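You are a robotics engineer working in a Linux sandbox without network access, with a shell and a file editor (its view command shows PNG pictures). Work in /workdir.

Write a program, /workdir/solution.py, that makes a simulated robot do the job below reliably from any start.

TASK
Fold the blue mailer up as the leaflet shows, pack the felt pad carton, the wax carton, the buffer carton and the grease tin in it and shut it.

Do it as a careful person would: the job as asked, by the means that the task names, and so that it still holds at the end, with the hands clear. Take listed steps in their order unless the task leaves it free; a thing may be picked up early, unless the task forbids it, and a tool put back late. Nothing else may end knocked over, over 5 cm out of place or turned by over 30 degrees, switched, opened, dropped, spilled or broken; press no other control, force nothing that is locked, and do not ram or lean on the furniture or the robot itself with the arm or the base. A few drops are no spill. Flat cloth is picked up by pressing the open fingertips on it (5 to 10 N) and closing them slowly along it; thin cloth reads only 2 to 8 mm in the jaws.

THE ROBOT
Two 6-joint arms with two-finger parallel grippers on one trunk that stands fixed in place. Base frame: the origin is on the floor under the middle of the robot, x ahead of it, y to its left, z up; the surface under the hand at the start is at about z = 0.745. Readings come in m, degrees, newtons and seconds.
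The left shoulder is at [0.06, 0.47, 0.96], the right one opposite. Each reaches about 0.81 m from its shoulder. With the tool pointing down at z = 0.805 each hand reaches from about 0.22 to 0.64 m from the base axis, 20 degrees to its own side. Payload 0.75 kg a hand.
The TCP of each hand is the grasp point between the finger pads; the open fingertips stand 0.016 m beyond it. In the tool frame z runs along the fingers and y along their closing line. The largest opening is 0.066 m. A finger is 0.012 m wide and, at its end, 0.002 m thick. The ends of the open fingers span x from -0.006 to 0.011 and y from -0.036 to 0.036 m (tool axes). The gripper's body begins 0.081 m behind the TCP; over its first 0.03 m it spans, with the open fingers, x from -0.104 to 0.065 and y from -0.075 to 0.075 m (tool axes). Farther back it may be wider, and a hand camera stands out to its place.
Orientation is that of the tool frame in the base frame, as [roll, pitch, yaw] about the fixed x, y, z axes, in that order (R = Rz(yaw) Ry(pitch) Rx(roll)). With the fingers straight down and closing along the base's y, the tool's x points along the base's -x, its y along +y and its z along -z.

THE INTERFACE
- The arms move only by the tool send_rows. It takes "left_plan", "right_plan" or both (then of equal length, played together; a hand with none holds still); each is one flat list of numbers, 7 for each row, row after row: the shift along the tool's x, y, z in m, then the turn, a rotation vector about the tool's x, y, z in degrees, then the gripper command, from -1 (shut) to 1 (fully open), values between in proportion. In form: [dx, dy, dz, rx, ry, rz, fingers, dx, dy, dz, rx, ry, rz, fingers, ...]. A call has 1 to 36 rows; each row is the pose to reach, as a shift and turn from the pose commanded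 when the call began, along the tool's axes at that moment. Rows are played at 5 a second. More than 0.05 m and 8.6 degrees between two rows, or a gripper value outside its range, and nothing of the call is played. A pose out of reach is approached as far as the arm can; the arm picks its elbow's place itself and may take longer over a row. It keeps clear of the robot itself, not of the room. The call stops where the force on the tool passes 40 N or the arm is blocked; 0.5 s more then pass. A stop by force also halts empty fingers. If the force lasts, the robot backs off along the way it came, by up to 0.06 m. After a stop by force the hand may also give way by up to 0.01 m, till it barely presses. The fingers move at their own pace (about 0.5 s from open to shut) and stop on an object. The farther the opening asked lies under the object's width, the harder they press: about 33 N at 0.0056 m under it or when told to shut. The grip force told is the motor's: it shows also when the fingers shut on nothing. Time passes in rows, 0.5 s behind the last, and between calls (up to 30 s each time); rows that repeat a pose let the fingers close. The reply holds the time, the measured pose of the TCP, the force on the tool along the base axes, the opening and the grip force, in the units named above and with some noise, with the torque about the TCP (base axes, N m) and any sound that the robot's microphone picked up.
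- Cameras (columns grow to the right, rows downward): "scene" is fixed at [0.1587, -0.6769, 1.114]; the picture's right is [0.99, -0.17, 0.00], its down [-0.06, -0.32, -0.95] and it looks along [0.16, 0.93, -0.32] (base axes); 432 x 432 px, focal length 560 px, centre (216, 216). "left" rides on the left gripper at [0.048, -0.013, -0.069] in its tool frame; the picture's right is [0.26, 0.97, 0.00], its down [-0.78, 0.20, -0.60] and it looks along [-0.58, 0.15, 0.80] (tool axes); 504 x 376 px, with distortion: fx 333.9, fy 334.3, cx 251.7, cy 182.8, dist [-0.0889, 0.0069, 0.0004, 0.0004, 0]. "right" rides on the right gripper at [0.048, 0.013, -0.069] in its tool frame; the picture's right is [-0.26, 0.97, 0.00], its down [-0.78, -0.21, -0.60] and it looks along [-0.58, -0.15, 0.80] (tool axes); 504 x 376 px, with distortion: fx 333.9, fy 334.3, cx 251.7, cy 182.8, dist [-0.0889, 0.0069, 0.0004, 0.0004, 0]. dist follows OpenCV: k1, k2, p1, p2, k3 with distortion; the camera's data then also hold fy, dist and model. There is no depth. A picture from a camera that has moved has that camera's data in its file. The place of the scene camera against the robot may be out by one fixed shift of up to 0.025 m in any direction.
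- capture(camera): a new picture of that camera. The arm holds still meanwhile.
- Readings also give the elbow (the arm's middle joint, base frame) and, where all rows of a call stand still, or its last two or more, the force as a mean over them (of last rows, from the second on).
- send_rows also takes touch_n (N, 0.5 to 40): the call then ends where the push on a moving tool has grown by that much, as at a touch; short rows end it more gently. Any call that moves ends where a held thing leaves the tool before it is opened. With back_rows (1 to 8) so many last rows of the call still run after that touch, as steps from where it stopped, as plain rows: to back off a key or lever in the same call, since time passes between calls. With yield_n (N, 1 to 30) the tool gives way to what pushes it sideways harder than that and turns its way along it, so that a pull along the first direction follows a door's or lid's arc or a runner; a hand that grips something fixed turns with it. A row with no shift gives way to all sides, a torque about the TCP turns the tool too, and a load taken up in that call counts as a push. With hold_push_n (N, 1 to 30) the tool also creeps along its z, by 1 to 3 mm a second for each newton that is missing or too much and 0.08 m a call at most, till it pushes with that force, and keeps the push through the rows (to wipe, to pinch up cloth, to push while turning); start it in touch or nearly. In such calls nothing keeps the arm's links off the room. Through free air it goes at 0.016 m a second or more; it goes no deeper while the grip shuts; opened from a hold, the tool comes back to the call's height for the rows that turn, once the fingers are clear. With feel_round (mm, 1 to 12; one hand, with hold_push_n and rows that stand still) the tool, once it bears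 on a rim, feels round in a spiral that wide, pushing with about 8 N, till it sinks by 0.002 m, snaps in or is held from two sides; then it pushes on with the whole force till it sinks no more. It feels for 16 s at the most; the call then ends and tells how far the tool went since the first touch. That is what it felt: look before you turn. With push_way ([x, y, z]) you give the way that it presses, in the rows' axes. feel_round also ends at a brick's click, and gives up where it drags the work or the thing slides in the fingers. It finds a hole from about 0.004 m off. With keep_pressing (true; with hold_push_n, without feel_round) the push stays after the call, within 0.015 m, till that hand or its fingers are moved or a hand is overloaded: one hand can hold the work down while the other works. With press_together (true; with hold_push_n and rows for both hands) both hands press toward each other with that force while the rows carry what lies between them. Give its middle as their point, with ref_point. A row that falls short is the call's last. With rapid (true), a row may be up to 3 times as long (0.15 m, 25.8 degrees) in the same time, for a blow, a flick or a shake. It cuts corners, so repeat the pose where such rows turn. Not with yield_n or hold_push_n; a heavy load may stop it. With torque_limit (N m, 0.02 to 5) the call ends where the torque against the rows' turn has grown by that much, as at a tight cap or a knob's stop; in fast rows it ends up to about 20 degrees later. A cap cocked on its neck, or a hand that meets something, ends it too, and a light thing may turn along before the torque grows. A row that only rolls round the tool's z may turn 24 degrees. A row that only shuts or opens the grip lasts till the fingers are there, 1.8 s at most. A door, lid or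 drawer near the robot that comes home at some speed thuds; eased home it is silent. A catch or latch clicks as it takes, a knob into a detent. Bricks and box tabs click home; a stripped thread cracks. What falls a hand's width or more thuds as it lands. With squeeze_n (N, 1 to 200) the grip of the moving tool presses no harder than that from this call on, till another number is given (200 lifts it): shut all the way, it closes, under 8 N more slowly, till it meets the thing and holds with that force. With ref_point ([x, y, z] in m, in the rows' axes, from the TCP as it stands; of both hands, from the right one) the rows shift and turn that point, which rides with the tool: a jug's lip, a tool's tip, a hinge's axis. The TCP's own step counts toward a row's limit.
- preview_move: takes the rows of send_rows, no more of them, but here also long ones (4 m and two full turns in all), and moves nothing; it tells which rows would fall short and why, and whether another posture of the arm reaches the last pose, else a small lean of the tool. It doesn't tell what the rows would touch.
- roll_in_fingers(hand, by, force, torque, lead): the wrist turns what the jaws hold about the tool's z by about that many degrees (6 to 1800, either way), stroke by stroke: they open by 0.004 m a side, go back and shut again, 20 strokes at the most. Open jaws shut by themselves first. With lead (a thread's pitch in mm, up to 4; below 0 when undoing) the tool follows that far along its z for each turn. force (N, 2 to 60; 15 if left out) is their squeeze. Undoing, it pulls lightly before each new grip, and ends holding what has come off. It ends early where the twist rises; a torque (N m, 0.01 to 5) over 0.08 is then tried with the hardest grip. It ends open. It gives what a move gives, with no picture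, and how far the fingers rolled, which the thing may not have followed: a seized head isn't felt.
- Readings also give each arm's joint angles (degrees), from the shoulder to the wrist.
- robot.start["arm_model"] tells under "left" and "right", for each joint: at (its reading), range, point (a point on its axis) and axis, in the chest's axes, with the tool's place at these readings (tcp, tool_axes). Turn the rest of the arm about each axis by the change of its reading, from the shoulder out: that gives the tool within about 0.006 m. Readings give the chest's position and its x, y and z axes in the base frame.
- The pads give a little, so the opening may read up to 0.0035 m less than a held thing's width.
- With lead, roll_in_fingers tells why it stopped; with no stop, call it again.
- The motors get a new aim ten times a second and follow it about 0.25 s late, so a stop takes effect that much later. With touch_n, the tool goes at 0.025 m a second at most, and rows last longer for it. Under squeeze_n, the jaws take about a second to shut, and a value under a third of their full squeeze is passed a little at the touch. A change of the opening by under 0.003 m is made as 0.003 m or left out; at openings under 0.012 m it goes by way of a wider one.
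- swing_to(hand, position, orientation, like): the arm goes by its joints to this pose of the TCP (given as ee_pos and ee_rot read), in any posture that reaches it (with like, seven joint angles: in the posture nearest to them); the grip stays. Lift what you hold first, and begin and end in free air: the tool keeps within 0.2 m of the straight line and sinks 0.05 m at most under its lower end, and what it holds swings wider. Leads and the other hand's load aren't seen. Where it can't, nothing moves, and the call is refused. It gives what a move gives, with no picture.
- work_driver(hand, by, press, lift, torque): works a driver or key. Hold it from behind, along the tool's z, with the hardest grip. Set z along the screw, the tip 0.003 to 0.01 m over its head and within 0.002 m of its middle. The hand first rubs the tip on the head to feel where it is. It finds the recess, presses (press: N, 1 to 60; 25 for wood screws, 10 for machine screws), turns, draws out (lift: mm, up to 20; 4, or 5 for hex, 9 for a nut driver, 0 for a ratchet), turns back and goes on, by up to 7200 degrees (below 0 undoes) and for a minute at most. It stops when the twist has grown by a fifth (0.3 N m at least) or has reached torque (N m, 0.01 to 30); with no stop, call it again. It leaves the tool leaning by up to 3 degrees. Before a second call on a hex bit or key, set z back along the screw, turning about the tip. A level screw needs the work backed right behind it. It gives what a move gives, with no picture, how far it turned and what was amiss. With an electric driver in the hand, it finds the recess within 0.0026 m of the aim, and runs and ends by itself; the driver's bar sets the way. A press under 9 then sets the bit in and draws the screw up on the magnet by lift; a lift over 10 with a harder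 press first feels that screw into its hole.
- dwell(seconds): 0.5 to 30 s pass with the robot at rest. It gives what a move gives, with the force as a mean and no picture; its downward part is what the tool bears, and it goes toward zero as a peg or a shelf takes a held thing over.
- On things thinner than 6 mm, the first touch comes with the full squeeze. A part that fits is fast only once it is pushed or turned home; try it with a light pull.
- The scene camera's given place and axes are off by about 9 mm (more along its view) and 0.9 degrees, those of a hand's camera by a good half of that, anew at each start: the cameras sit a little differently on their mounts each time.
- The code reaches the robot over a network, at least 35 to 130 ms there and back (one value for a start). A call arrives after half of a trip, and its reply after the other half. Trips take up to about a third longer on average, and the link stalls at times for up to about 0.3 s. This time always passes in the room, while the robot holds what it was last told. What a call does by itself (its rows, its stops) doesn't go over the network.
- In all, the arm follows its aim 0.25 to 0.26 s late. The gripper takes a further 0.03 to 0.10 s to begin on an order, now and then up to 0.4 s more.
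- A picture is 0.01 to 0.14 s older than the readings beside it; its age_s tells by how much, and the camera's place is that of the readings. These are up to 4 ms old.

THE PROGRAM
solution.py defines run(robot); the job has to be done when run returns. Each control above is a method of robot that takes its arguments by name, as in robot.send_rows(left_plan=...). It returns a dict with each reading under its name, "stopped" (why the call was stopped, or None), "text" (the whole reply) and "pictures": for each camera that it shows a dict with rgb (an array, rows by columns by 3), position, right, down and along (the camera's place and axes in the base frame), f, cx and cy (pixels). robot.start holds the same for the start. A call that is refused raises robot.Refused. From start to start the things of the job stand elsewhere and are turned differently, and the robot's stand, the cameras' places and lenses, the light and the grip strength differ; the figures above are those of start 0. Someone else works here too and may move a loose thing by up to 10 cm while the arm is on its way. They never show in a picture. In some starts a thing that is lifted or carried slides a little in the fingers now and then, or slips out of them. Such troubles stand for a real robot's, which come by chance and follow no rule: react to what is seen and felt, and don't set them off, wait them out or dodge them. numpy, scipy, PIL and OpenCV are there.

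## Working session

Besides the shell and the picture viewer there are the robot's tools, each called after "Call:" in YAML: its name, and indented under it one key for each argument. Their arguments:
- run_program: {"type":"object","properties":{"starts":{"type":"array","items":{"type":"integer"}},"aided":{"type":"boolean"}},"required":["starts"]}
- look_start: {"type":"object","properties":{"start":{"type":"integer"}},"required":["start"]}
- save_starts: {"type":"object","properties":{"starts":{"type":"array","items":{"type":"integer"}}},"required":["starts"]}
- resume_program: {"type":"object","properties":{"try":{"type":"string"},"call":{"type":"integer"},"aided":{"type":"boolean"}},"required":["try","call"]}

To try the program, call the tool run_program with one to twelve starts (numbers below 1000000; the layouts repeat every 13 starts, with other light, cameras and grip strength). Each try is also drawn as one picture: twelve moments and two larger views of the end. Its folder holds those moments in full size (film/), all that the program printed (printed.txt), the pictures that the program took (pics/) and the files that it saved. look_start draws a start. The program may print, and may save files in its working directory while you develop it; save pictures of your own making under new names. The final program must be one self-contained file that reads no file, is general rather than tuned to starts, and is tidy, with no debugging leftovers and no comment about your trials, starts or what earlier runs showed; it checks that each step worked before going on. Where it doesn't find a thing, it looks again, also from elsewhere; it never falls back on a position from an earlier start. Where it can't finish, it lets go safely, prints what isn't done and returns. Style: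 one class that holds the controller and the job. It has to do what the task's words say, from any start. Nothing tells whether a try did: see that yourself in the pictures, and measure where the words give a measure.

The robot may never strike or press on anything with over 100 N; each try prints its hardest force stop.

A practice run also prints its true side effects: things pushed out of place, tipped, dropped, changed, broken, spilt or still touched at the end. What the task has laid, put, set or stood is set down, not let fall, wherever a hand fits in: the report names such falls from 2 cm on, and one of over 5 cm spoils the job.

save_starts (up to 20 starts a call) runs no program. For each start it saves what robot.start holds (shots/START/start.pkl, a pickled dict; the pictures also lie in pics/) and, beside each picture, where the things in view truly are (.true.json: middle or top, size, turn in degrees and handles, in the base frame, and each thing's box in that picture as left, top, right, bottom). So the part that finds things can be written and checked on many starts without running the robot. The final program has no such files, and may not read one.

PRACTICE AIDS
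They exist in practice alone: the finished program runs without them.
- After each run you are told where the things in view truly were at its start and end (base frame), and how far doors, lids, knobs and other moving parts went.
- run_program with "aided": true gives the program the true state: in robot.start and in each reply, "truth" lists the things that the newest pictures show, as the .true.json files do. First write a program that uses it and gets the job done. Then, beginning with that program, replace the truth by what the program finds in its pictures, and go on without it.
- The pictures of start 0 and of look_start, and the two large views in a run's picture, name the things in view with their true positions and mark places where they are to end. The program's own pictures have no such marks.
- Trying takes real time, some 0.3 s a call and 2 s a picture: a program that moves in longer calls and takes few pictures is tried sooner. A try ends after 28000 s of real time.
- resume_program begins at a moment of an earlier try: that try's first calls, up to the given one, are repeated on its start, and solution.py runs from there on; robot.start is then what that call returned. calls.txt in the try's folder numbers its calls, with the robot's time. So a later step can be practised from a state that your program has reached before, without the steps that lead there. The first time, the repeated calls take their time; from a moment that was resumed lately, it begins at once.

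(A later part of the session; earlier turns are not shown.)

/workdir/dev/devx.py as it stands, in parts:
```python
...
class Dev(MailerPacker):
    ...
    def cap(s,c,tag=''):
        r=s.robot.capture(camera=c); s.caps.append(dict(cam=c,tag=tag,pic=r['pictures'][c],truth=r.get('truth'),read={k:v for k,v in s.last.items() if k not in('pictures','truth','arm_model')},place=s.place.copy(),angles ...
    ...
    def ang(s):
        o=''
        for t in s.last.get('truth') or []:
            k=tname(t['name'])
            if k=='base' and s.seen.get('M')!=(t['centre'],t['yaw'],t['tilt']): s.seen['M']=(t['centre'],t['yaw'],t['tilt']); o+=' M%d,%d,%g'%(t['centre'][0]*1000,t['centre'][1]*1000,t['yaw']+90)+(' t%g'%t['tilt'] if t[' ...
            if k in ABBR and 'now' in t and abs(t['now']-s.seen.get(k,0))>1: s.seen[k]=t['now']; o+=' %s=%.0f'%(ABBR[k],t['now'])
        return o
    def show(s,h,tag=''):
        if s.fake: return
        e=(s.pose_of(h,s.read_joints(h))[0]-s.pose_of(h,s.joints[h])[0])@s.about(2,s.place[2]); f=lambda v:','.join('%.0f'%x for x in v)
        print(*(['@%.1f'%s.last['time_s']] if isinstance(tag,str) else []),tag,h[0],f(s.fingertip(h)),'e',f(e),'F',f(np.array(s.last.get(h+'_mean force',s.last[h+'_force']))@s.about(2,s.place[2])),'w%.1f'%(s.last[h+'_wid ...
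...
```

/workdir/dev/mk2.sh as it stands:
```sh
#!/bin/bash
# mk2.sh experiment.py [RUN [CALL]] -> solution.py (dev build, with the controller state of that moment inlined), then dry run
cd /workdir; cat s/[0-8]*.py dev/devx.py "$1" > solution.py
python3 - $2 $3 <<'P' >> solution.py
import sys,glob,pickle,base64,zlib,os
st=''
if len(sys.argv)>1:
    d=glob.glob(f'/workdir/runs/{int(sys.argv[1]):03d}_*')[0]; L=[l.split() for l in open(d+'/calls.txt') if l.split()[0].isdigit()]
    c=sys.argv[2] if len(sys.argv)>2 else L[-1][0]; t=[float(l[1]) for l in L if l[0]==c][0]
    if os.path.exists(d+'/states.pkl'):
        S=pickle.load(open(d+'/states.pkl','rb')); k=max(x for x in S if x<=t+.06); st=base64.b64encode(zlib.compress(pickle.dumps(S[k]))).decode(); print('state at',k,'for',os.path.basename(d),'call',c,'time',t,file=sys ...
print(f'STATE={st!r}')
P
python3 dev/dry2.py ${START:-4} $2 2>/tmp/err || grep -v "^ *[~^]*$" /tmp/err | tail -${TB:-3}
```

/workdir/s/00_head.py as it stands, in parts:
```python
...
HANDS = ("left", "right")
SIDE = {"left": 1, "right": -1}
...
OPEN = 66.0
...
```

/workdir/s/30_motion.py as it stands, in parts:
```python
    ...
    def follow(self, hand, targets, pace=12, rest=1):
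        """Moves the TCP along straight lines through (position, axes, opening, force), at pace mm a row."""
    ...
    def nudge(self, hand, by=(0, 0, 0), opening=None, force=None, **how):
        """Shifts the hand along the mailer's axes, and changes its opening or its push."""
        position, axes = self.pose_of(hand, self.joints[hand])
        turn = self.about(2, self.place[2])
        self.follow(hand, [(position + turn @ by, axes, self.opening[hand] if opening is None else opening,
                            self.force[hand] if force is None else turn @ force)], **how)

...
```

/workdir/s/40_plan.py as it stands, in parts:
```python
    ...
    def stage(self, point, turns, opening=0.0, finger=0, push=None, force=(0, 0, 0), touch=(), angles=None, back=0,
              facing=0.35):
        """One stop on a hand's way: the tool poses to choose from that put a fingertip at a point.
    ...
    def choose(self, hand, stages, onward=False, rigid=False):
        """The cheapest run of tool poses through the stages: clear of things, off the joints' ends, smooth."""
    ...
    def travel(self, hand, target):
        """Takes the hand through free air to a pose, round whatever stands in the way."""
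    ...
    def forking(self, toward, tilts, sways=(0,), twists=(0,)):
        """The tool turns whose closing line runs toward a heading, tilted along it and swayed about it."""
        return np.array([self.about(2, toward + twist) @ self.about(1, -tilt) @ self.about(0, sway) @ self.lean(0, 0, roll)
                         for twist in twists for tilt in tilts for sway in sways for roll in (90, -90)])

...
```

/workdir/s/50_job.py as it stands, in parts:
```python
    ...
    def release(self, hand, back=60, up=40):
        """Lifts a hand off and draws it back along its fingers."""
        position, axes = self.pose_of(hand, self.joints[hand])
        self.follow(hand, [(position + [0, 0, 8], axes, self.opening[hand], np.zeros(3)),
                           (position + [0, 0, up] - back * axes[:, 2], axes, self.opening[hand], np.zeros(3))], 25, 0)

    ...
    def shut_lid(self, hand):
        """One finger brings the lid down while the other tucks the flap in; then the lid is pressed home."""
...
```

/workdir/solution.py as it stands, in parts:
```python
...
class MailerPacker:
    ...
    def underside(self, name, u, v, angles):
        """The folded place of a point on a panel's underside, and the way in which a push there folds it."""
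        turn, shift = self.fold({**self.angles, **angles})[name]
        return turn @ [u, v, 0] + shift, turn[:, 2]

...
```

View /workdir/runs/079_start4/film.png

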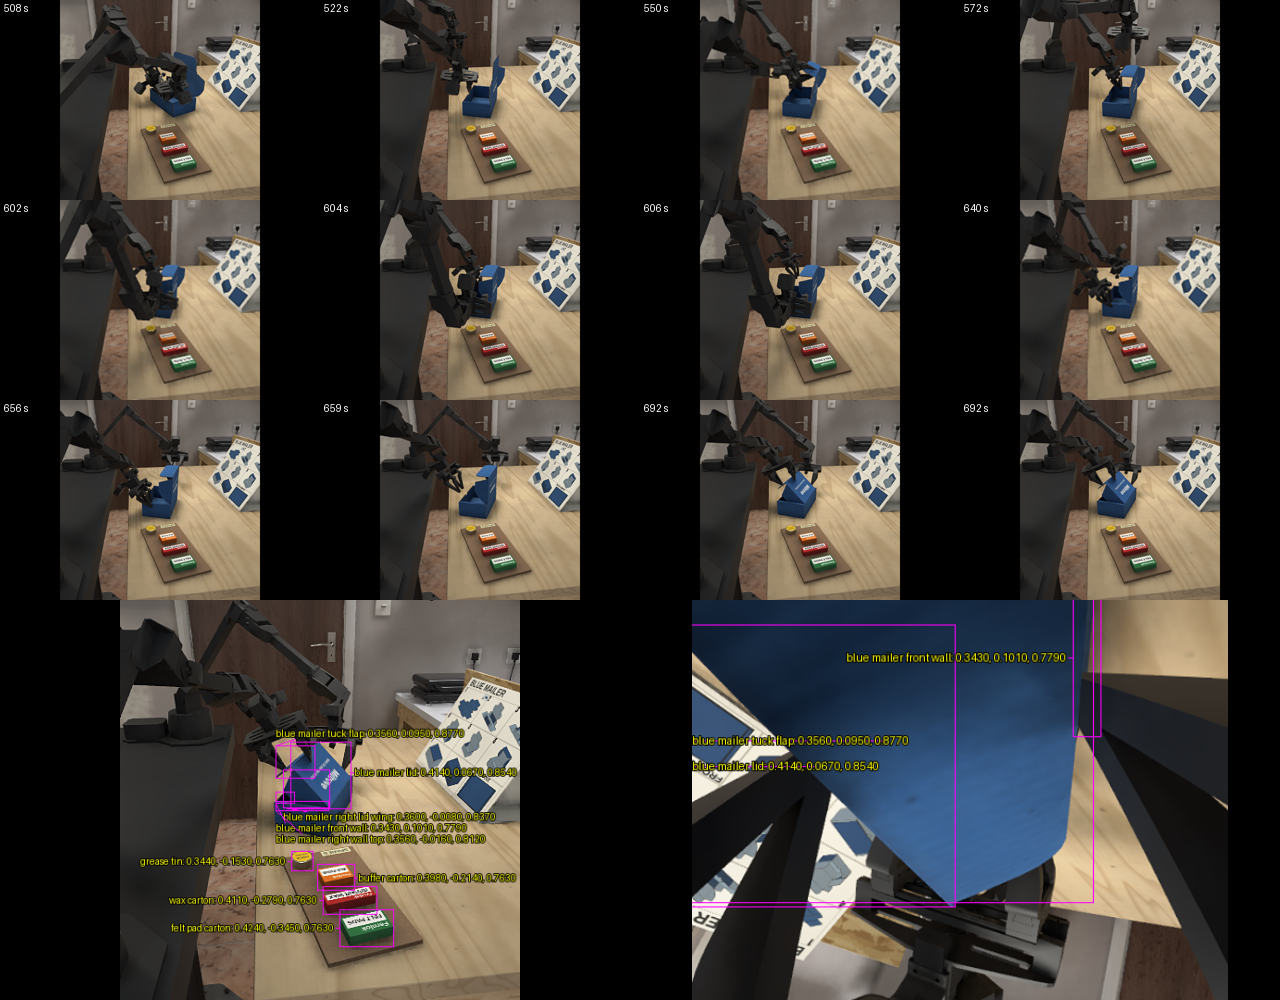

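```bash
cd /workdir; cat > dev/e41.py <<'E'
def exp(s):
    for lid, flap in ((44,95),(51,100),(56,110),(60,116),(66,116),(72,110)):
        a={"lid":lid,"flap":flap}
        u,p=s.underside("lid",229,0,a); l,t=s.underside("flap",282,0,a); tip=s.underside("flap",304,0,a)[0]; c=s.underside("lid",246,0,a)[0]
        print(lid,flap,u.round(),l.round(),np.linalg.norm(u-l).round(),'tip',tip.round(),'corner',c.round())
    print(s.angles); print(s.place)
E
dev/mk2.sh dev/e41.py 79 399; sed -n '/def shut_lid/,$p' runs/079_start4/solution.py | head -22
```

```text
44 95 [ -7.   0. 142.] [-45.   0. 128.] 40.0 tip [-60.   0. 112.] corner [-19.   0. 154.]
51 100 [-16.   0. 133.] [-49.   0. 113.] 39.0 tip [-60.   0.  94.] corner [-29.   0. 144.]
56 110 [-21.   0. 126.] [-47.   0. 100.] 36.0 tip [-52.   0.  79.] corner [-35.   0. 136.]
60 116 [-25.   0. 120.] [-45.   0.  92.] 34.0 tip [-47.   0.  70.] corner [-40.   0. 129.]
66 116 [-30.   0. 111.] [-47.   0.  81.] 34.0 tip [-47.   0.  59.] corner [-46.   0. 118.]
72 110 [-35.   0. 101.] [-52.   0.  69.] 36.0 tip [-52.   0.  47.] corner [-51.   0. 106.]
{'base': 0.0, 'front wall': 89.5, 'back wall': 89.3, 'lid': -0.7, 'flap': 92.5, 'left front ear': 89.5, 'left back ear': 89, 'left wing': 95, 'left outer wall': 89.6, 'left wall top': 83.2, 'left inner wall': 96.1, 'right front ear': 89, 'right back ear': 89.6, 'right wing': 92.5, 'right outer wall': 89.7, 'right wall top': 79.4, 'right inner wall': 98.5}
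[401.95578424  70.63782045 -22.61148313]
dry ok: robot 0 s, cpu 0.5 s, max rotvec step 0.0
    def shut_lid(self, hand):
        """One finger brings the lid down while the other tucks the flap in; then the lid is pressed home."""
        stages, far = [], np.array([1.0, 0, 0])
        for lid, flap, force in ((-20, 95, 0), (0, 95, 0), (15, 95, 3), (30, 95, 3), (44, 95, 3), (51, 100, 3), (56, 110, 3), (60, 116, 3),
                                 (66, 116, 3), (72, 110, 3), (80, 70, 5), (90, 70, 8)):
            angles = {"lid": lid, "flap": flap}
            upper, push = self.underside("lid", 229, SIDE[hand] * 10, angles)
            lower, tuck = self.underside("flap", 282 if 95 < flap else 304, SIDE[hand] * 10, angles)
            span = upper - lower
            tilt = np.clip(np.degrees(np.arctan2(span[2], span[0])), 0, 60 if lid < 75 else 20)
            turns = self.forking(0, [tilt], [-SIDE[hand] * sway for sway in range(0, 61, 10)])
            opening = min(np.linalg.norm(span), OPEN) if flap > 95 else OPEN
            if not stages:
                stages.append(self.stage(upper, turns, opening, far, back=60))
            stages.append(self.stage(upper, turns, opening, far, None, force * push + tuck * max(flap - 95, 0) / 10,
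                                     ["lid", "flap"], {"lid": max(lid, 0), "flap": flap if lid < 75 else 180 - lid}))
        way = self.choose(hand, stages)
        self.travel(hand, way[0])
        self.follow(hand, way[1:], pace=8)
        for press in (14, 20):
            self.nudge(hand, force=(0, 0, -press), rest=2)
            self.show(hand, 'home')state at 668.7 for 079_start4 call 399 time 668.7
```

```bash
cd /workdir; python3 - <<'E'
import re
s=open('s/50_job.py').read()
i=s.index('    def shut_lid')
s=s[:i]+'''    def shut_lid(self, hand):
        """One finger brings the lid down, the other joins it to tuck the flap in; then the lid is pressed home."""
        stages, far = [], np.array([1.0, 0, 0])
        for lid, tilt, opening, force in ((-20, -10, OPEN, 0), (0, -10, OPEN, 0), (15, -10, OPEN, 2), (30, -10, OPEN, 3),
                                          (45, 0, OPEN, 3), (47, 6, 46, 3), (48, 12, 30, 3), (56, 20, 30, 4),
                                          (65, 29, 30, 5), (74, 38, 30, 6), (75, 25, OPEN, 6), (83, 20, OPEN, 7),
                                          (90, 20, OPEN, 9)):
            point, push = self.underside("lid", 220, SIDE[hand] * 10, {"lid": lid})
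            turns = self.forking(0, [tilt], [-SIDE[hand] * sway for sway in range(0, 61, 10)])
            if not stages:
                stages.append(self.stage(point, turns, opening, far, back=60))
            stages.append(self.stage(point, turns, opening, far, None, force * push, ["lid", "flap"],
                                     {"lid": max(lid, 0), "flap": 95 if opening > 40 else 110}))
        way = self.choose(hand, stages)
        self.travel(hand, way[0])
        self.follow(hand, way[1:8], pace=8, rest=3)
        self.follow(hand, way[8:], pace=8)
        for press in (14, 20):
            self.nudge(hand, force=(0, 0, -press), rest=2)
            self.show(hand, 'home')
'''
open('s/50_job.py','w').write(s)
E
cat > dev/e41.py <<'E'
def exp(s):
    s.trace=1; s.shut_lid('right'); s.cap('scene')
    for h in HANDS: s.release(h)
    s.cap('scene'); print(s.ang())
E
dev/mk2.sh dev/e41.py 79 399
```

```text
shut_lid r q5 90 cost 11 gap 28 25 26 29 32 34 33 31 31 24 12 24 28 29 | 116/22/153 116/22/153 37/35/-122 47/28/-133

dry ok: robot 28 s, cpu 0.6 s, max rotvec step 8.0state at 668.7 for 079_start4 call 399 time 668.7
```

Call:
resume_program:
  try: "079_start4"
  call: 399
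  aided: true

```text
start 4: the program ran to its end; ended at 694 s after 18 calls; force stops 1, the hardest at 46 N; side effects: spares box lid is still touched; spares box flap is still touched; picture: runs/080_start4/film.png
truly, at the start (base frame, m): blue mailer middle [0.386, 0.152, 0.746], turned -84.0 degrees; felt pad carton middle [0.424, -0.345, 0.763], turned -169.0 degrees; blue mailer inside top [0.389, 0.152, 0.748], turned -84.0 degrees; wax carton middle [0.411, -0.278, 0.763], turned -169.0 degrees; buffer carton middle [0.398, -0.213, 0.763], turned -169.0 degrees; grease tin middle [0.343, -0.153, 0.763], turned -169.0 degrees; blue mailer front wall middle [0.292, 0.143, 0.746], turned to 0.0 degrees (shut 90.0, open 0.0); blue mailer right front ear middle [0.306, 0.016, 0.746], turned to -0.0 degrees (shut 90.0, open 0.0); blue mailer right outer wall middle [0.399, 0.017, 0.746], turned to 0.0 degrees (shut 90.0, open 0.0); blue mailer right wall top middle [0.402, -0.019, 0.746], turned to 0.0 degrees (shut 90.0, open 0.0); blue mailer back wall middle [0.479, 0.161, 0.746], turned to -0.0 degrees (shut 90.0, open 0.0); spares board middle [0.405, -0.249, 0.749], turned -169.0 degrees; blue mailer right back ear middle [0.49, 0.034, 0.746], turned to 0.0 degrees (shut 90.0, open 0.0); blue mailer left front ear middle [0.281, 0.27, 0.746], turned to -0.0 degrees (shut 90.0, open 0.0); blue mailer right inner wall middle [0.406, -0.054, 0.746], turned to 0.0 degrees (shut 90.0, open 0.0); blue mailer left outer wall middle [0.372, 0.287, 0.746], turned to 0.0 degrees (shut 90.0, open 0.0)
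truly, at the end (base frame, m): blue mailer middle [0.398, 0.073, 0.746], turned -115.0 degrees; felt pad carton middle [0.424, -0.345, 0.763], turned -169.0 degrees; wax carton middle [0.411, -0.279, 0.763], turned -169.0 degrees; buffer carton middle [0.398, -0.214, 0.763], turned -169.0 degrees; grease tin middle [0.344, -0.153, 0.763], turned -169.0 degrees; blue mailer tuck flap middle [0.361, 0.09, 0.876], turned to 96.5 degrees (shut 90.0, open 0.0); blue mailer left wall top middle [0.44, 0.164, 0.812], turned to 83.3 degrees (shut 90.0, open 0.0); blue mailer left lid wing middle [0.437, 0.155, 0.839], turned to 92.5 degrees (shut 90.0, open 0.0); blue mailer left outer wall middle [0.442, 0.167, 0.779], turned to 89.6 degrees (shut 90.0, open 0.0); blue mailer left inner wall middle [0.439, 0.16, 0.78], turned to 96.1 degrees (shut 90.0, open 0.0); blue mailer left front ear middle [0.409, 0.178, 0.778], turned to 89.5 degrees (shut 90.0, open 0.0); blue mailer lid middle [0.416, 0.065, 0.855], turned to 42.2 degrees (shut 90.0, open 0.0); blue mailer right lid wing middle [0.361, -0.01, 0.839], turned to 92.4 degrees (shut 90.0, open 0.0); blue mailer front wall middle [0.342, 0.099, 0.779], turned to 89.5 degrees (shut 90.0, open 0.0); blue mailer right wall top middle [0.357, -0.018, 0.812], turned to 79.3 degrees (shut 90.0, open 0.0); blue mailer right front ear middle [0.326, -0.004, 0.778], turned to 89.6 degrees (shut 90.0, open 0.0)
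truly, parts that move: blue mailer front wall turns from 90 (shut) to 0 (open) degrees: 0 at the start, 0 to 89.9 on the way, 89.5 at the end; blue mailer right front ear turns from 90 (shut) to 0 (open) degrees: -0 at the start, -0 to 90 on the way, 89.6 at the end; blue mailer right outer wall turns from 90 (shut) to 0 (open) degrees: 0 at the start, 0 to 90.4 on the way, 89.7 at the end; blue mailer right wall top turns from 90 (shut) to 0 (open) degrees: 0 at the start, 0 to 80.8 on the way, 79.3 at the end; blue mailer back wall turns from 90 (shut) to 0 (open) degrees: -0 at the start, -0 to 91.2 on the way, 91.2 at the end; blue mailer right back ear turns from 90 (shut) to 0 (open) degrees: 0 at the start, 0 to 0 on the way, 0 at the end; blue mailer left front ear turns from 90 (shut) to 0 (open) degrees: -0 at the start, -0 to 89.5 on the way, 89.5 at the end; blue mailer right inner wall turns from 90 (shut) to 0 (open) degrees: 0 at the start, 0 to 99.9 on the way, 99.9 at the end
1 r 63,-9,163 e -0,1,4 F -6,-13,1 w66.0  M402,71,-23 lwt=83 flap=120 low=90 liw=96 lid=1 lw=93 rw=92 fw=90 bw=89 rwt=79
2 r 31,-10,161 e -0,0,-4 F 9,20,2 w66.0  flap=106 lid=4
3 r 16,-10,159 e 8,-0,-4 F 9,21,0 w66.1  M402,71,-23 flap=92 lid=7 bw=91
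4 r 10,-12,158 e 25,-2,4 F 12,16,5 w66.1  M399,71,-24 lid=8
5 r -7,-10,150 e 29,-1,15 F 9,8,11 w66.1  M399,71,-25 flap=91 lid=18
6 r 7,-11,149 e 34,-1,19 F 7,-2,7 w58.3  flap=106 lid=12
7 r 6,-10,146 e 27,-1,18 F 6,-1,8 w56.2  flap=110 lid=13
1 r -6,-9,137 e 23,0,21 F 4,-4,18 w56.0  lid=22
2 r -20,-9,123 e 15,1,22 F 1,-8,21 w56.9  lid=33
3 r -38,-8,102 e 2,1,17 F -0,-12,17 w61.3  flap=102 lid=49 rfe=90
4 r -41,-8,106 e 17,2,27 F 1,-4,20 w66.3  flap=93 lid=48
5 r -39,-7,112 e 22,2,43 F -2,-7,35 w66.4  lid=45
ERR the right arm was stopped: stopped in row 3 (right hand): the force on the tool passed its limit at 46 N (the readings are from after the stop); the commanded pose is now the measured one
 M398,73,-25 flap=96 lid=42
```

```bash
cd /workdir; python3 - <<'E'
s=open('s/50_job.py').read()
i=s.index('    def shut_lid')
s=s[:i]+'''    def shut_lid(self, hand):
        """The fingers pinch lid and flap toward each other and swing them down; then the lid is pressed home."""
        stages, far, start = [], np.array([1.0, 0, 0]), self.angles["lid"]
        steps = [(start - 8, start - 38, OPEN, 0), (start, start - 38, OPEN, 0), (start, start - 38, 30, 0)]
        steps += [(lid, lid - 38, 30, 5) for lid in np.linspace(start, 74, 6)[1:]]
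        for lid, tilt, opening, force in steps + [(75, 25, OPEN, 6), (83, 20, OPEN, 7), (90, 20, OPEN, 9)]:
            point, push = self.underside("lid", 220, SIDE[hand] * 10, {"lid": lid})
            turns = self.forking(0, [tilt], [-SIDE[hand] * sway for sway in range(0, 61, 10)])
            if not stages:
                stages.append(self.stage(point, turns, opening, far, back=60))
            stages.append(self.stage(point, turns, opening, far, None, force * push, ["lid", "flap"],
                                     {"lid": max(lid, start), "flap": 95 if opening > 40 else 110}))
        way = self.choose(hand, stages)
        self.travel(hand, way[0])
        self.follow(hand, way[1:4], pace=8, rest=3)
        self.follow(hand, way[4:], pace=8)
        for press in (14, 20):
            self.nudge(hand, force=(0, 0, -press), rest=2)
            self.show(hand, 'home')
'''
open('s/50_job.py','w').write(s)
E
dev/mk2.sh dev/e41.py 79 399
```

```text
shut_lid r q5 84 cost 22 gap 31 26 20 20 20 32 32 28 13 24 28 29 | 137/47/122 125/38/139 32/41/-115 47/28/-133

dry ok: robot 27 s, cpu 0.7 s, max rotvec step 7.9state at 668.7 for 079_start4 call 399 time 668.7
```

Call:
resume_program:
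  try: "079_start4"
  call: 399
  aided: true

```text
start 4: the program ran to its end; ended at 699 s after 19 calls; force stops 0; side effects: none; picture: runs/081_start4/film.png
truly, at the start (base frame, m): blue mailer middle [0.386, 0.152, 0.746], turned -84.0 degrees; felt pad carton middle [0.424, -0.345, 0.763], turned -169.0 degrees; blue mailer inside top [0.389, 0.152, 0.748], turned -84.0 degrees; wax carton middle [0.411, -0.278, 0.763], turned -169.0 degrees; buffer carton middle [0.398, -0.213, 0.763], turned -169.0 degrees; grease tin middle [0.343, -0.153, 0.763], turned -169.0 degrees; blue mailer front wall middle [0.292, 0.143, 0.746], turned to 0.0 degrees (shut 90.0, open 0.0); blue mailer right front ear middle [0.306, 0.016, 0.746], turned to -0.0 degrees (shut 90.0, open 0.0); blue mailer right outer wall middle [0.399, 0.017, 0.746], turned to 0.0 degrees (shut 90.0, open 0.0); blue mailer right wall top middle [0.402, -0.019, 0.746], turned to 0.0 degrees (shut 90.0, open 0.0); blue mailer back wall middle [0.479, 0.161, 0.746], turned to -0.0 degrees (shut 90.0, open 0.0); spares board middle [0.405, -0.249, 0.749], turned -169.0 degrees; blue mailer right back ear middle [0.49, 0.034, 0.746], turned to 0.0 degrees (shut 90.0, open 0.0); blue mailer left front ear middle [0.281, 0.27, 0.746], turned to -0.0 degrees (shut 90.0, open 0.0); blue mailer right inner wall middle [0.406, -0.054, 0.746], turned to 0.0 degrees (shut 90.0, open 0.0); blue mailer left outer wall middle [0.372, 0.287, 0.746], turned to 0.0 degrees (shut 90.0, open 0.0)
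truly, at the end (base frame, m): blue mailer middle [0.392, 0.068, 0.746], turned -114.0 degrees; felt pad carton middle [0.424, -0.345, 0.763], turned -169.0 degrees; wax carton middle [0.411, -0.279, 0.763], turned -169.0 degrees; buffer carton middle [0.398, -0.214, 0.763], turned -169.0 degrees; grease tin middle [0.344, -0.153, 0.763], turned -169.0 degrees; blue mailer tuck flap middle [0.337, 0.092, 0.865], turned to 72.3 degrees (shut 90.0, open 0.0); blue mailer left lid wing middle [0.426, 0.153, 0.828], turned to 92.6 degrees (shut 90.0, open 0.0); blue mailer lid middle [0.403, 0.064, 0.847], turned to 52.8 degrees (shut 90.0, open 0.0); blue mailer left wall top middle [0.433, 0.16, 0.812], turned to 83.2 degrees (shut 90.0, open 0.0); blue mailer right lid wing middle [0.353, -0.014, 0.828], turned to 92.5 degrees (shut 90.0, open 0.0); blue mailer front wall middle [0.337, 0.093, 0.779], turned to 91.0 degrees (shut 90.0, open 0.0); blue mailer right wall top middle [0.352, -0.023, 0.812], turned to 79.3 degrees (shut 90.0, open 0.0); blue mailer left outer wall middle [0.434, 0.163, 0.779], turned to 89.6 degrees (shut 90.0, open 0.0); blue mailer left inner wall middle [0.431, 0.156, 0.78], turned to 96.1 degrees (shut 90.0, open 0.0); blue mailer right front ear middle [0.321, -0.01, 0.777], turned to 89.6 degrees (shut 90.0, open 0.0); blue mailer right inner wall middle [0.353, -0.02, 0.781], turned to 100.0 degrees (shut 90.0, open 0.0)
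truly, parts that move: blue mailer front wall turns from 90 (shut) to 0 (open) degrees: 0 at the start, 0 to 91.2 on the way, 91 at the end; blue mailer right front ear turns from 90 (shut) to 0 (open) degrees: -0 at the start, -0 to 89.6 on the way, 89.6 at the end; blue mailer right outer wall turns from 90 (shut) to 0 (open) degrees: 0 at the start, 0 to 89.7 on the way, 89.7 at the end; blue mailer right wall top turns from 90 (shut) to 0 (open) degrees: 0 at the start, 0 to 79.4 on the way, 79.3 at the end; blue mailer back wall turns from 90 (shut) to 0 (open) degrees: -0 at the start, -0 to 91.2 on the way, 91.2 at the end; blue mailer right back ear turns from 90 (shut) to 0 (open) degrees: 0 at the start, 0 to 0 on the way, 0 at the end; blue mailer left front ear turns from 90 (shut) to 0 (open) degrees: -0 at the start, -0 to 89.6 on the way, 89.6 at the end; blue mailer right inner wall turns from 90 (shut) to 0 (open) degrees: 0 at the start, 0 to 100 on the way, 100 at the end
1 r 52,-9,182 e -1,1,3 F -9,-17,-1 w66.0  M402,71,-23 lwt=83 flap=92 low=90 liw=96 lfe=90 lw=93 rw=92 fw=90 bw=89
2 r 40,-10,175 e 0,-0,-6 F 11,19,-1 w66.0 
3 r 52,-9,174 e -2,1,4 F -11,-16,-0 w30.6  flap=94 bw=91
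1 r 14,-10,160 e -13,1,-4 F 9,17,1 w30.2  M402,71,-23 flap=106 lid=21
2 r -7,-11,150 e -10,-1,-2 F -2,-17,-0 w30.4  flap=101 lid=32 rwt=79
3 r -31,-11,126 e -14,-1,-8 F 3,17,1 w30.2  lid=50
4 r -42,-11,108 e -10,-1,-3 F 0,-0,6 w30.4  flap=100 lid=61
5 r -45,-7,105 e -5,3,19 F -1,-10,21 w32.8  flap=102 fw=91
6 r -63,-12,74 e -5,-2,-4 F 0,3,2 w66.0  flap=85 fw=90 lid=76 rfe=90
7 r -66,-12,67 e -4,-2,-2 F 0,1,6 w66.0  flap=75 lid=82
8 r -67,-12,60 e -3,-2,2 F -1,-10,15 w66.0  flap=56 fw=91 lid=86
@694.1 home r -67,-12,59 e -3,-2,2 F -2,4,18 w66.0  flap=52
@695.3 home r -67,-13,59 e -4,-2,1 F -2,-1,21 w66.0  flap=49
 M392,68,-24 flap=72 lid=53
```

```bash
cd /workdir; python3 - <<'E'
s=open('s/50_job.py').read()
s=s.replace('(start, start - 38, 30, 0)]','(start, start - 36, 22, 0)]').replace('(lid, lid - 38, 30, 5) for lid in np.linspace(start, 74, 6)','(lid, lid - 34, 22, 3.5) for lid in np.linspace(start, 74, 6)').replace('self.underside("lid", 220,','self.underside("lid", 215,')
open('s/50_job.py','w').write(s)
E
dev/mk2.sh dev/e41.py 79 399
```

```text
shut_lid r q5 84 cost 42 gap 33 22 17 16 27 27 27 27 18 21 26 26 | 137/47/122 133/28/134 30/44/-112 47/28/-133

dry ok: robot 26 s, cpu 0.7 s, max rotvec step 7.6state at 668.7 for 079_start4 call 399 time 668.7
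```

Call:
resume_program:
  try: "079_start4"
  call: 399
  aided: true

```text
start 4: the program ran to its end; ended at 695 s after 18 calls; force stops 1, the hardest at 40 N; side effects: spares box lid is still touched; spares box flap is still touched; picture: runs/082_start4/film.png
truly, at the start (base frame, m): blue mailer middle [0.386, 0.152, 0.746], turned -84.0 degrees; felt pad carton middle [0.424, -0.345, 0.763], turned -169.0 degrees; blue mailer inside top [0.389, 0.152, 0.748], turned -84.0 degrees; wax carton middle [0.411, -0.278, 0.763], turned -169.0 degrees; buffer carton middle [0.398, -0.213, 0.763], turned -169.0 degrees; grease tin middle [0.343, -0.153, 0.763], turned -169.0 degrees; blue mailer front wall middle [0.292, 0.143, 0.746], turned to 0.0 degrees (shut 90.0, open 0.0); blue mailer right front ear middle [0.306, 0.016, 0.746], turned to -0.0 degrees (shut 90.0, open 0.0); blue mailer right outer wall middle [0.399, 0.017, 0.746], turned to 0.0 degrees (shut 90.0, open 0.0); blue mailer right wall top middle [0.402, -0.019, 0.746], turned to 0.0 degrees (shut 90.0, open 0.0); blue mailer back wall middle [0.479, 0.161, 0.746], turned to -0.0 degrees (shut 90.0, open 0.0); spares board middle [0.405, -0.249, 0.749], turned -169.0 degrees; blue mailer right back ear middle [0.49, 0.034, 0.746], turned to 0.0 degrees (shut 90.0, open 0.0); blue mailer left front ear middle [0.281, 0.27, 0.746], turned to -0.0 degrees (shut 90.0, open 0.0); blue mailer right inner wall middle [0.406, -0.054, 0.746], turned to 0.0 degrees (shut 90.0, open 0.0); blue mailer left outer wall middle [0.372, 0.287, 0.746], turned to 0.0 degrees (shut 90.0, open 0.0)
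truly, at the end (base frame, m): blue mailer middle [0.404, 0.069, 0.746], turned -112.0 degrees; felt pad carton middle [0.424, -0.345, 0.763], turned -169.0 degrees; wax carton middle [0.411, -0.279, 0.763], turned -169.0 degrees; buffer carton middle [0.398, -0.214, 0.763], turned -169.0 degrees; grease tin middle [0.344, -0.153, 0.763], turned -169.0 degrees; blue mailer left wall top middle [0.441, 0.162, 0.812], turned to 83.2 degrees (shut 90.0, open 0.0); blue mailer tuck flap middle [0.352, 0.089, 0.841], turned to 94.0 degrees (shut 90.0, open 0.0); blue mailer left lid wing middle [0.434, 0.154, 0.819], turned to 92.6 degrees (shut 90.0, open 0.0); blue mailer left outer wall middle [0.442, 0.165, 0.779], turned to 89.6 degrees (shut 90.0, open 0.0); blue mailer left inner wall middle [0.44, 0.158, 0.78], turned to 96.1 degrees (shut 90.0, open 0.0); blue mailer lid middle [0.411, 0.066, 0.84], turned to 61.6 degrees (shut 90.0, open 0.0); blue mailer front wall middle [0.346, 0.092, 0.779], turned to 89.3 degrees (shut 90.0, open 0.0); blue mailer right lid wing middle [0.367, -0.014, 0.819], turned to 92.5 degrees (shut 90.0, open 0.0); blue mailer right wall top middle [0.367, -0.024, 0.812], turned to 79.2 degrees (shut 90.0, open 0.0); blue mailer right front ear middle [0.335, -0.012, 0.778], turned to 89.6 degrees (shut 90.0, open 0.0); blue mailer right inner wall middle [0.368, -0.021, 0.781], turned to 100.0 degrees (shut 90.0, open 0.0)
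truly, parts that move: blue mailer front wall turns from 90 (shut) to 0 (open) degrees: 0 at the start, 0 to 89.5 on the way, 89.3 at the end; blue mailer right front ear turns from 90 (shut) to 0 (open) degrees: -0 at the start, -0 to 89.6 on the way, 89.6 at the end; blue mailer right outer wall turns from 90 (shut) to 0 (open) degrees: 0 at the start, 0 to 89.7 on the way, 89.7 at the end; blue mailer right wall top turns from 90 (shut) to 0 (open) degrees: 0 at the start, 0 to 79.4 on the way, 79.2 at the end; blue mailer back wall turns from 90 (shut) to 0 (open) degrees: -0 at the start, -0 to 91.2 on the way, 91.2 at the end; blue mailer right back ear turns from 90 (shut) to 0 (open) degrees: 0 at the start, 0 to 0 on the way, 0 at the end; blue mailer left front ear turns from 90 (shut) to 0 (open) degrees: -0 at the start, -0 to 89.6 on the way, 89.5 at the end; blue mailer right inner wall turns from 90 (shut) to 0 (open) degrees: 0 at the start, 0 to 100 on the way, 100 at the end
1 r 51,-9,178 e -1,1,3 F -9,-17,-0 w66.0  M402,71,-23 lwt=83 flap=92 low=90 liw=96 lfe=90 lw=93 rw=92 fw=90 bw=89
2 r 40,-10,170 e 0,-0,-6 F 11,19,-1 w66.0 
3 r 54,-9,171 e -2,1,9 F -8,-13,3 w20.8  flap=119 bw=91
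1 r 21,-8,164 e -11,2,7 F -6,-16,1 w21.1  M402,71,-23 lid=17
2 r -6,-7,149 e -15,3,3 F 3,11,3 w21.2  flap=121 lid=34 rwt=79
3 r -27,-6,129 e -17,4,-0 F 2,19,2 w21.3  lid=49
4 r -40,-7,110 e -16,2,1 F -1,3,6 w21.0  lid=61
5 r -46,-10,82 e -14,0,-3 F -1,-6,4 w21.2  M404,68,-21 flap=120 lid=76
6 r -40,-9,90 e 14,1,12 F 2,1,11 w66.0  M404,68,-22 flap=102 lid=61 fw=88
7 r -41,-9,92 e 16,1,23 F 1,-7,21 w66.0  flap=101 fw=87
8 r -38,-8,90 e 20,2,32 F 0,-10,32 w66.0  flap=94 lid=65 fw=84
@692.2 home r -37,-8,89 e 21,2,31 F 1,-9,36 w66.1  flap=92 lid=67
ERR the right arm was stopped: stopped in row 3 (right hand): the force on the tool passed its limit at 40 N (the readings are from after the stop); the commanded pose is now the measured one
 M404,69,-22 flap=94 lid=62 fw=89
```

```bash
cd /workdir; python3 - <<'E'
s=open('s/50_job.py').read()
s=s.replace('(lid, lid - 34, 22, 3.5) for lid in np.linspace(start, 74, 6)','(lid, lid - 34, 22, 1.5) for lid in np.linspace(start, 70, 6)').replace('[(75, 25, OPEN, 6), (83, 20, OPEN, 7), (90, 20, OPEN, 9)]','[(71, 15, 32, 3), (72, 0, OPEN, 4), (81, 0, OPEN, 6), (90, 0, OPEN, 9)]')
open('s/50_job.py','w').write(s)
E
dev/mk2.sh dev/e41.py 79 399
```

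```text
shut_lid r q5 84 cost 48 gap 33 22 17 16 16 27 27 27 25 18 30 25 24 | 137/47/122 121/36/143 32/41/-115 90/20/-180

dry ok: robot 27 s, cpu 0.7 s, max rotvec step 7.6state at 668.7 for 079_start4 call 399 time 668.7
```

Call:
resume_program:
  try: "079_start4"
  call: 399
  aided: true

```text
start 4: the program ran to its end; ended at 698 s after 20 calls; force stops 0; side effects: none; picture: runs/083_start4/film.png
truly, at the start (base frame, m): blue mailer middle [0.386, 0.152, 0.746], turned -84.0 degrees; felt pad carton middle [0.424, -0.345, 0.763], turned -169.0 degrees; blue mailer inside top [0.389, 0.152, 0.748], turned -84.0 degrees; wax carton middle [0.411, -0.278, 0.763], turned -169.0 degrees; buffer carton middle [0.398, -0.213, 0.763], turned -169.0 degrees; grease tin middle [0.343, -0.153, 0.763], turned -169.0 degrees; blue mailer front wall middle [0.292, 0.143, 0.746], turned to 0.0 degrees (shut 90.0, open 0.0); blue mailer right front ear middle [0.306, 0.016, 0.746], turned to -0.0 degrees (shut 90.0, open 0.0); blue mailer right outer wall middle [0.399, 0.017, 0.746], turned to 0.0 degrees (shut 90.0, open 0.0); blue mailer right wall top middle [0.402, -0.019, 0.746], turned to 0.0 degrees (shut 90.0, open 0.0); blue mailer back wall middle [0.479, 0.161, 0.746], turned to -0.0 degrees (shut 90.0, open 0.0); spares board middle [0.405, -0.249, 0.749], turned -169.0 degrees; blue mailer right back ear middle [0.49, 0.034, 0.746], turned to 0.0 degrees (shut 90.0, open 0.0); blue mailer left front ear middle [0.281, 0.27, 0.746], turned to -0.0 degrees (shut 90.0, open 0.0); blue mailer right inner wall middle [0.406, -0.054, 0.746], turned to 0.0 degrees (shut 90.0, open 0.0); blue mailer left outer wall middle [0.372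, 0.287, 0.746], turned to 0.0 degrees (shut 90.0, open 0.0)
truly, at the end (base frame, m): blue mailer middle [0.401, 0.069, 0.746], turned -113.0 degrees; felt pad carton middle [0.424, -0.345, 0.763], turned -169.0 degrees; wax carton middle [0.411, -0.279, 0.763], turned -169.0 degrees; buffer carton middle [0.398, -0.214, 0.763], turned -169.0 degrees; grease tin middle [0.344, -0.153, 0.763], turned -169.0 degrees; blue mailer left wall top middle [0.44, 0.162, 0.812], turned to 83.2 degrees (shut 90.0, open 0.0); blue mailer lid middle [0.402, 0.069, 0.809], turned to 91.1 degrees (shut 90.0, open 0.0); blue mailer left lid wing middle [0.437, 0.153, 0.785], turned to 92.6 degrees (shut 90.0, open 0.0); blue mailer left outer wall middle [0.441, 0.165, 0.779], turned to 89.6 degrees (shut 90.0, open 0.0); blue mailer right wall top middle [0.363, -0.023, 0.812], turned to 79.3 degrees (shut 90.0, open 0.0); blue mailer left inner wall middle [0.438, 0.158, 0.78], turned to 96.1 degrees (shut 90.0, open 0.0); blue mailer left front ear middle [0.408, 0.175, 0.778], turned to 89.5 degrees (shut 90.0, open 0.0); blue mailer front wall middle [0.344, 0.093, 0.779], turned to 89.3 degrees (shut 90.0, open 0.0); blue mailer tuck flap middle [0.349, 0.091, 0.778], turned to 93.7 degrees (shut 90.0, open 0.0); blue mailer right lid wing middle [0.367, -0.015, 0.785], turned to 92.4 degrees (shut 90.0, open 0.0); blue mailer right front ear middle [0.331, -0.01, 0.778], turned to 89.6 degrees (shut 90.0, open 0.0)
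truly, parts that move: blue mailer front wall turns from 90 (shut) to 0 (open) degrees: 0 at the start, 0 to 89.5 on the way, 89.3 at the end; blue mailer right front ear turns from 90 (shut) to 0 (open) degrees: -0 at the start, -0 to 89.6 on the way, 89.6 at the end; blue mailer right outer wall turns from 90 (shut) to 0 (open) degrees: 0 at the start, 0 to 89.7 on the way, 89.7 at the end; blue mailer right wall top turns from 90 (shut) to 0 (open) degrees: 0 at the start, 0 to 79.4 on the way, 79.3 at the end; blue mailer back wall turns from 90 (shut) to 0 (open) degrees: -0 at the start, -0 to 91.2 on the way, 91.2 at the end; blue mailer right back ear turns from 90 (shut) to 0 (open) degrees: 0 at the start, 0 to 0 on the way, 0 at the end; blue mailer left front ear turns from 90 (shut) to 0 (open) degrees: -0 at the start, -0 to 89.6 on the way, 89.5 at the end; blue mailer right inner wall turns from 90 (shut) to 0 (open) degrees: 0 at the start, 0 to 100 on the way, 100 at the end
1 r 51,-9,178 e -1,1,3 F -9,-17,-0 w66.0  M402,71,-23 lwt=83 flap=92 low=90 liw=96 lfe=90 lw=93 rw=92 fw=90 bw=89
2 r 39,-10,170 e 0,0,-6 F 11,19,-1 w66.0 
3 r 54,-9,171 e -2,1,8 F -10,-16,2 w22.3  flap=120 bw=91
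1 r 29,-7,162 e -3,3,4 F 7,15,3 w22.4  M402,71,-23 flap=131 lid=13
2 r 11,-8,154 e -0,2,6 F -3,-15,1 w22.6  lid=23 rwt=79
3 r -13,-7,136 e -6,3,4 F 3,16,3 w22.8  lid=40
4 r -28,-7,119 e -7,3,5 F -0,3,6 w22.7  lid=52
5 r -40,-7,95 e -10,3,3 F -1,3,6 w22.7  M402,70,-23 lid=67
6 r -44,-9,89 e -7,1,-4 F -0,-1,-3 w30.2  flap=106 lid=73
7 r -53,-14,89 e 3,-3,-7 F 0,-5,-0 w65.9  M403,70,-23 flap=102
8 r -57,-14,75 e 2,-4,-7 F 3,2,4 w65.8  flap=96 lid=84
9 r -58,-15,64 e 2,-5,-5 F 1,5,12 w65.6  flap=94 lid=91 rfe=90
@693.4 home r -58,-16,64 e 2,-5,-5 F 0,-1,14 w65.6 
@694.6 home r -58,-16,63 e 2,-5,-6 F 0,5,20 w65.7 
 M401,69,-23
```

```bash
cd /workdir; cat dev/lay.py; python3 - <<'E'
import cv2,numpy as np
ims=[cv2.resize(cv2.imread(f'/workdir/shots/{n}/pics/000_scene.png'),(360,360),interpolation=cv2.INTER_AREA) for n in range(13)]
for n,i in enumerate(ims): cv2.putText(i,str(n),(4,20),0,.7,(0,255,255),2)
ims+= [np.zeros_like(ims[0])]*2
cv2.imwrite('/tmp/b.png',np.vstack([np.hstack(ims[r:r+5]) for r in (0,5,10)]))
E
python3 dev/lay.py
```

```text
import json,glob,numpy as np,cv2,sys
sys.path.insert(0,'/workdir/dev')
from kin import *
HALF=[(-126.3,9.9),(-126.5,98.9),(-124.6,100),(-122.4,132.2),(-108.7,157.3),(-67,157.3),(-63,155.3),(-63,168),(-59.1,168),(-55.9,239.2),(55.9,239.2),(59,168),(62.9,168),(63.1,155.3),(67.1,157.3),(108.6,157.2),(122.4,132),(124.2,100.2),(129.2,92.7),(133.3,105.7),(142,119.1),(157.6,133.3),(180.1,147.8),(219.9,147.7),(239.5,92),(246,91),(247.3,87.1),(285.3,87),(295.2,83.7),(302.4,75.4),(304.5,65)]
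OUT=np.array(HALF+[(u,-v) for u,v in HALF[::-1]])/1000
def things(n):
    T={}
    for f in glob.glob(f'/workdir/shots/{n}/pics/*.true.json'):
        for t in json.load(open(f))['things']: T[t['name']]=t
    return T
if __name__=='__main__':
    import pickle
    ims=[]
    for n in range(13):
        T=things(n); S=300; im=np.full((330,300,3),255,np.uint8)
        st=pickle.load(open(f'/workdir/shots/{n}/start.pkl','rb')); p=st['pictures']['scene']
        xs=np.arange(300)/S; ys=.65-np.arange(330)/S
        X,Y=np.meshgrid(xs,ys); P=np.stack([X,Y,0*X+.745],-1)-p['position']
        z=P@p['along']; uu=p['cx']+p['f']*(P@p['right'])/z; vv=p['cy']+p['f']*(P@p['down'])/z
        uu[z<.05]=-1
        im=cv2.remap(p['rgb'][...,::-1].copy(),uu.astype('f'),vv.astype('f'),cv2.INTER_LINEAR,borderValue=(255,255,255))
        px=lambda q:np.int32(np.c_[np.array(q)[:,0]*S,(.65-np.array(q)[:,1])*S])
        m=T['blue mailer']; cv2.polylines(im,[px(OUT@Rz(m['yaw']+90)[:2,:2].T+m['centre'][:2])],True,(255,0,0))
        o=f"{n} M {m['centre'][:2]} {m['yaw']+90:.0f}"
        for k in ('spares board','felt pad carton','wax carton','buffer carton','grease tin'):
            if k not in T: o+=' ?'; continue
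            t=T[k]; c=np.array([[1,1],[1,-1],[-1,-1],[-1,1]])*t['size'][:2]/2
            cv2.polylines(im,[px(c@Rz(t['yaw'])[:2,:2].T+t['centre'][:2])],True,(0,0,255)); o+=f" {k[:3]} {t['centre'][:2]}"+(f" {(t['yaw']+90)%180-90:.0f}" if k[0]=='s' else '')
        for h in SH: cv2.circle(im,tuple(px([SH[h][:2]])[0].tolist()),int(.6*S),(0,160,0))
        cv2.line(im,(int(.17*S),0),(int(.17*S),330),(0,0,0)); cv2.putText(im,str(n),(5,20),0,.7,(0,0,255),2)
        print(o); ims.append(im)
    ims+=[ims[0]*0]*2
    cv2.imwrite('/tmp/a.png',np.vstack([np.hstack(ims[i:i+5]) for i in (0,5,10)]))
0 M [0.284, 0.305] -6 spa [0.364, -0.129] -20 fel [0.331, -0.221] wax [0.354, -0.157] buf [0.376, -0.095] gre [0.361, -0.015]
1 M [0.404, 0.181] 15 spa [0.6, -0.284] 64 fel [0.688, -0.327] wax [0.627, -0.297] buf [0.568, -0.268] gre [0.487, -0.275]
2 M [0.316, 0.228] 18 spa [0.39, -0.213] 0 fel [0.39, -0.311] wax [0.39, -0.243] buf [0.39, -0.177] gre [0.348, -0.107]
3 M [0.377, 0.241] -11 spa [0.389, -0.183] 40 fel [0.452, -0.258] wax [0.408, -0.206] buf [0.366, -0.156] gre [0.288, -0.129]
4 M [0.386, 0.152] 6 spa [0.405, -0.249] 11 fel [0.424, -0.345] wax [0.411, -0.278] buf [0.398, -0.213] gre [0.343, -0.153]
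5 M [0.372, 0.346] -5 ? fel [0.607, -0.103] wax [0.543, -0.127] buf [0.481, -0.151] gre [0.431, -0.215]
6 M [0.36, 0.341] 26 spa [0.453, -0.015] 79 fel [0.549, -0.035] wax [0.483, -0.021] buf [0.418, -0.008] gre [0.341, -0.036]
7 M [0.34, 0.239] 5 spa [0.445, -0.186] 33 fel [0.499, -0.268] wax [0.462, -0.211] buf [0.425, -0.156] gre [0.352, -0.12]
8 M [0.322, 0.092] 15 spa [0.439, -0.308] -23 fel [0.477, -0.218] wax [0.45, -0.281] buf [0.425, -0.341] gre [0.436, -0.422]
9 M [0.261, 0.257] -12 spa [0.371, -0.098] 78 fel [0.467, -0.118] wax [0.4, -0.104] buf [0.336, -0.09] gre [0.259, -0.117]
10 M [0.286, 0.108] 21 spa [0.479, -0.256] 71 fel [0.572, -0.287] wax [0.507, -0.266] buf [0.444, -0.245] gre [0.365, -0.262]
11 M [0.374, 0.177] 18 spa [0.433, -0.143] 88 fel [0.335, -0.14] wax [0.403, -0.142] buf [0.469, -0.145] gre [0.54, -0.105]
12 M [0.431, 0.313] 19 ? fel [0.464, -0.048] wax [0.513, -0.095] buf [0.56, -0.141] gre [0.64, -0.159]
```

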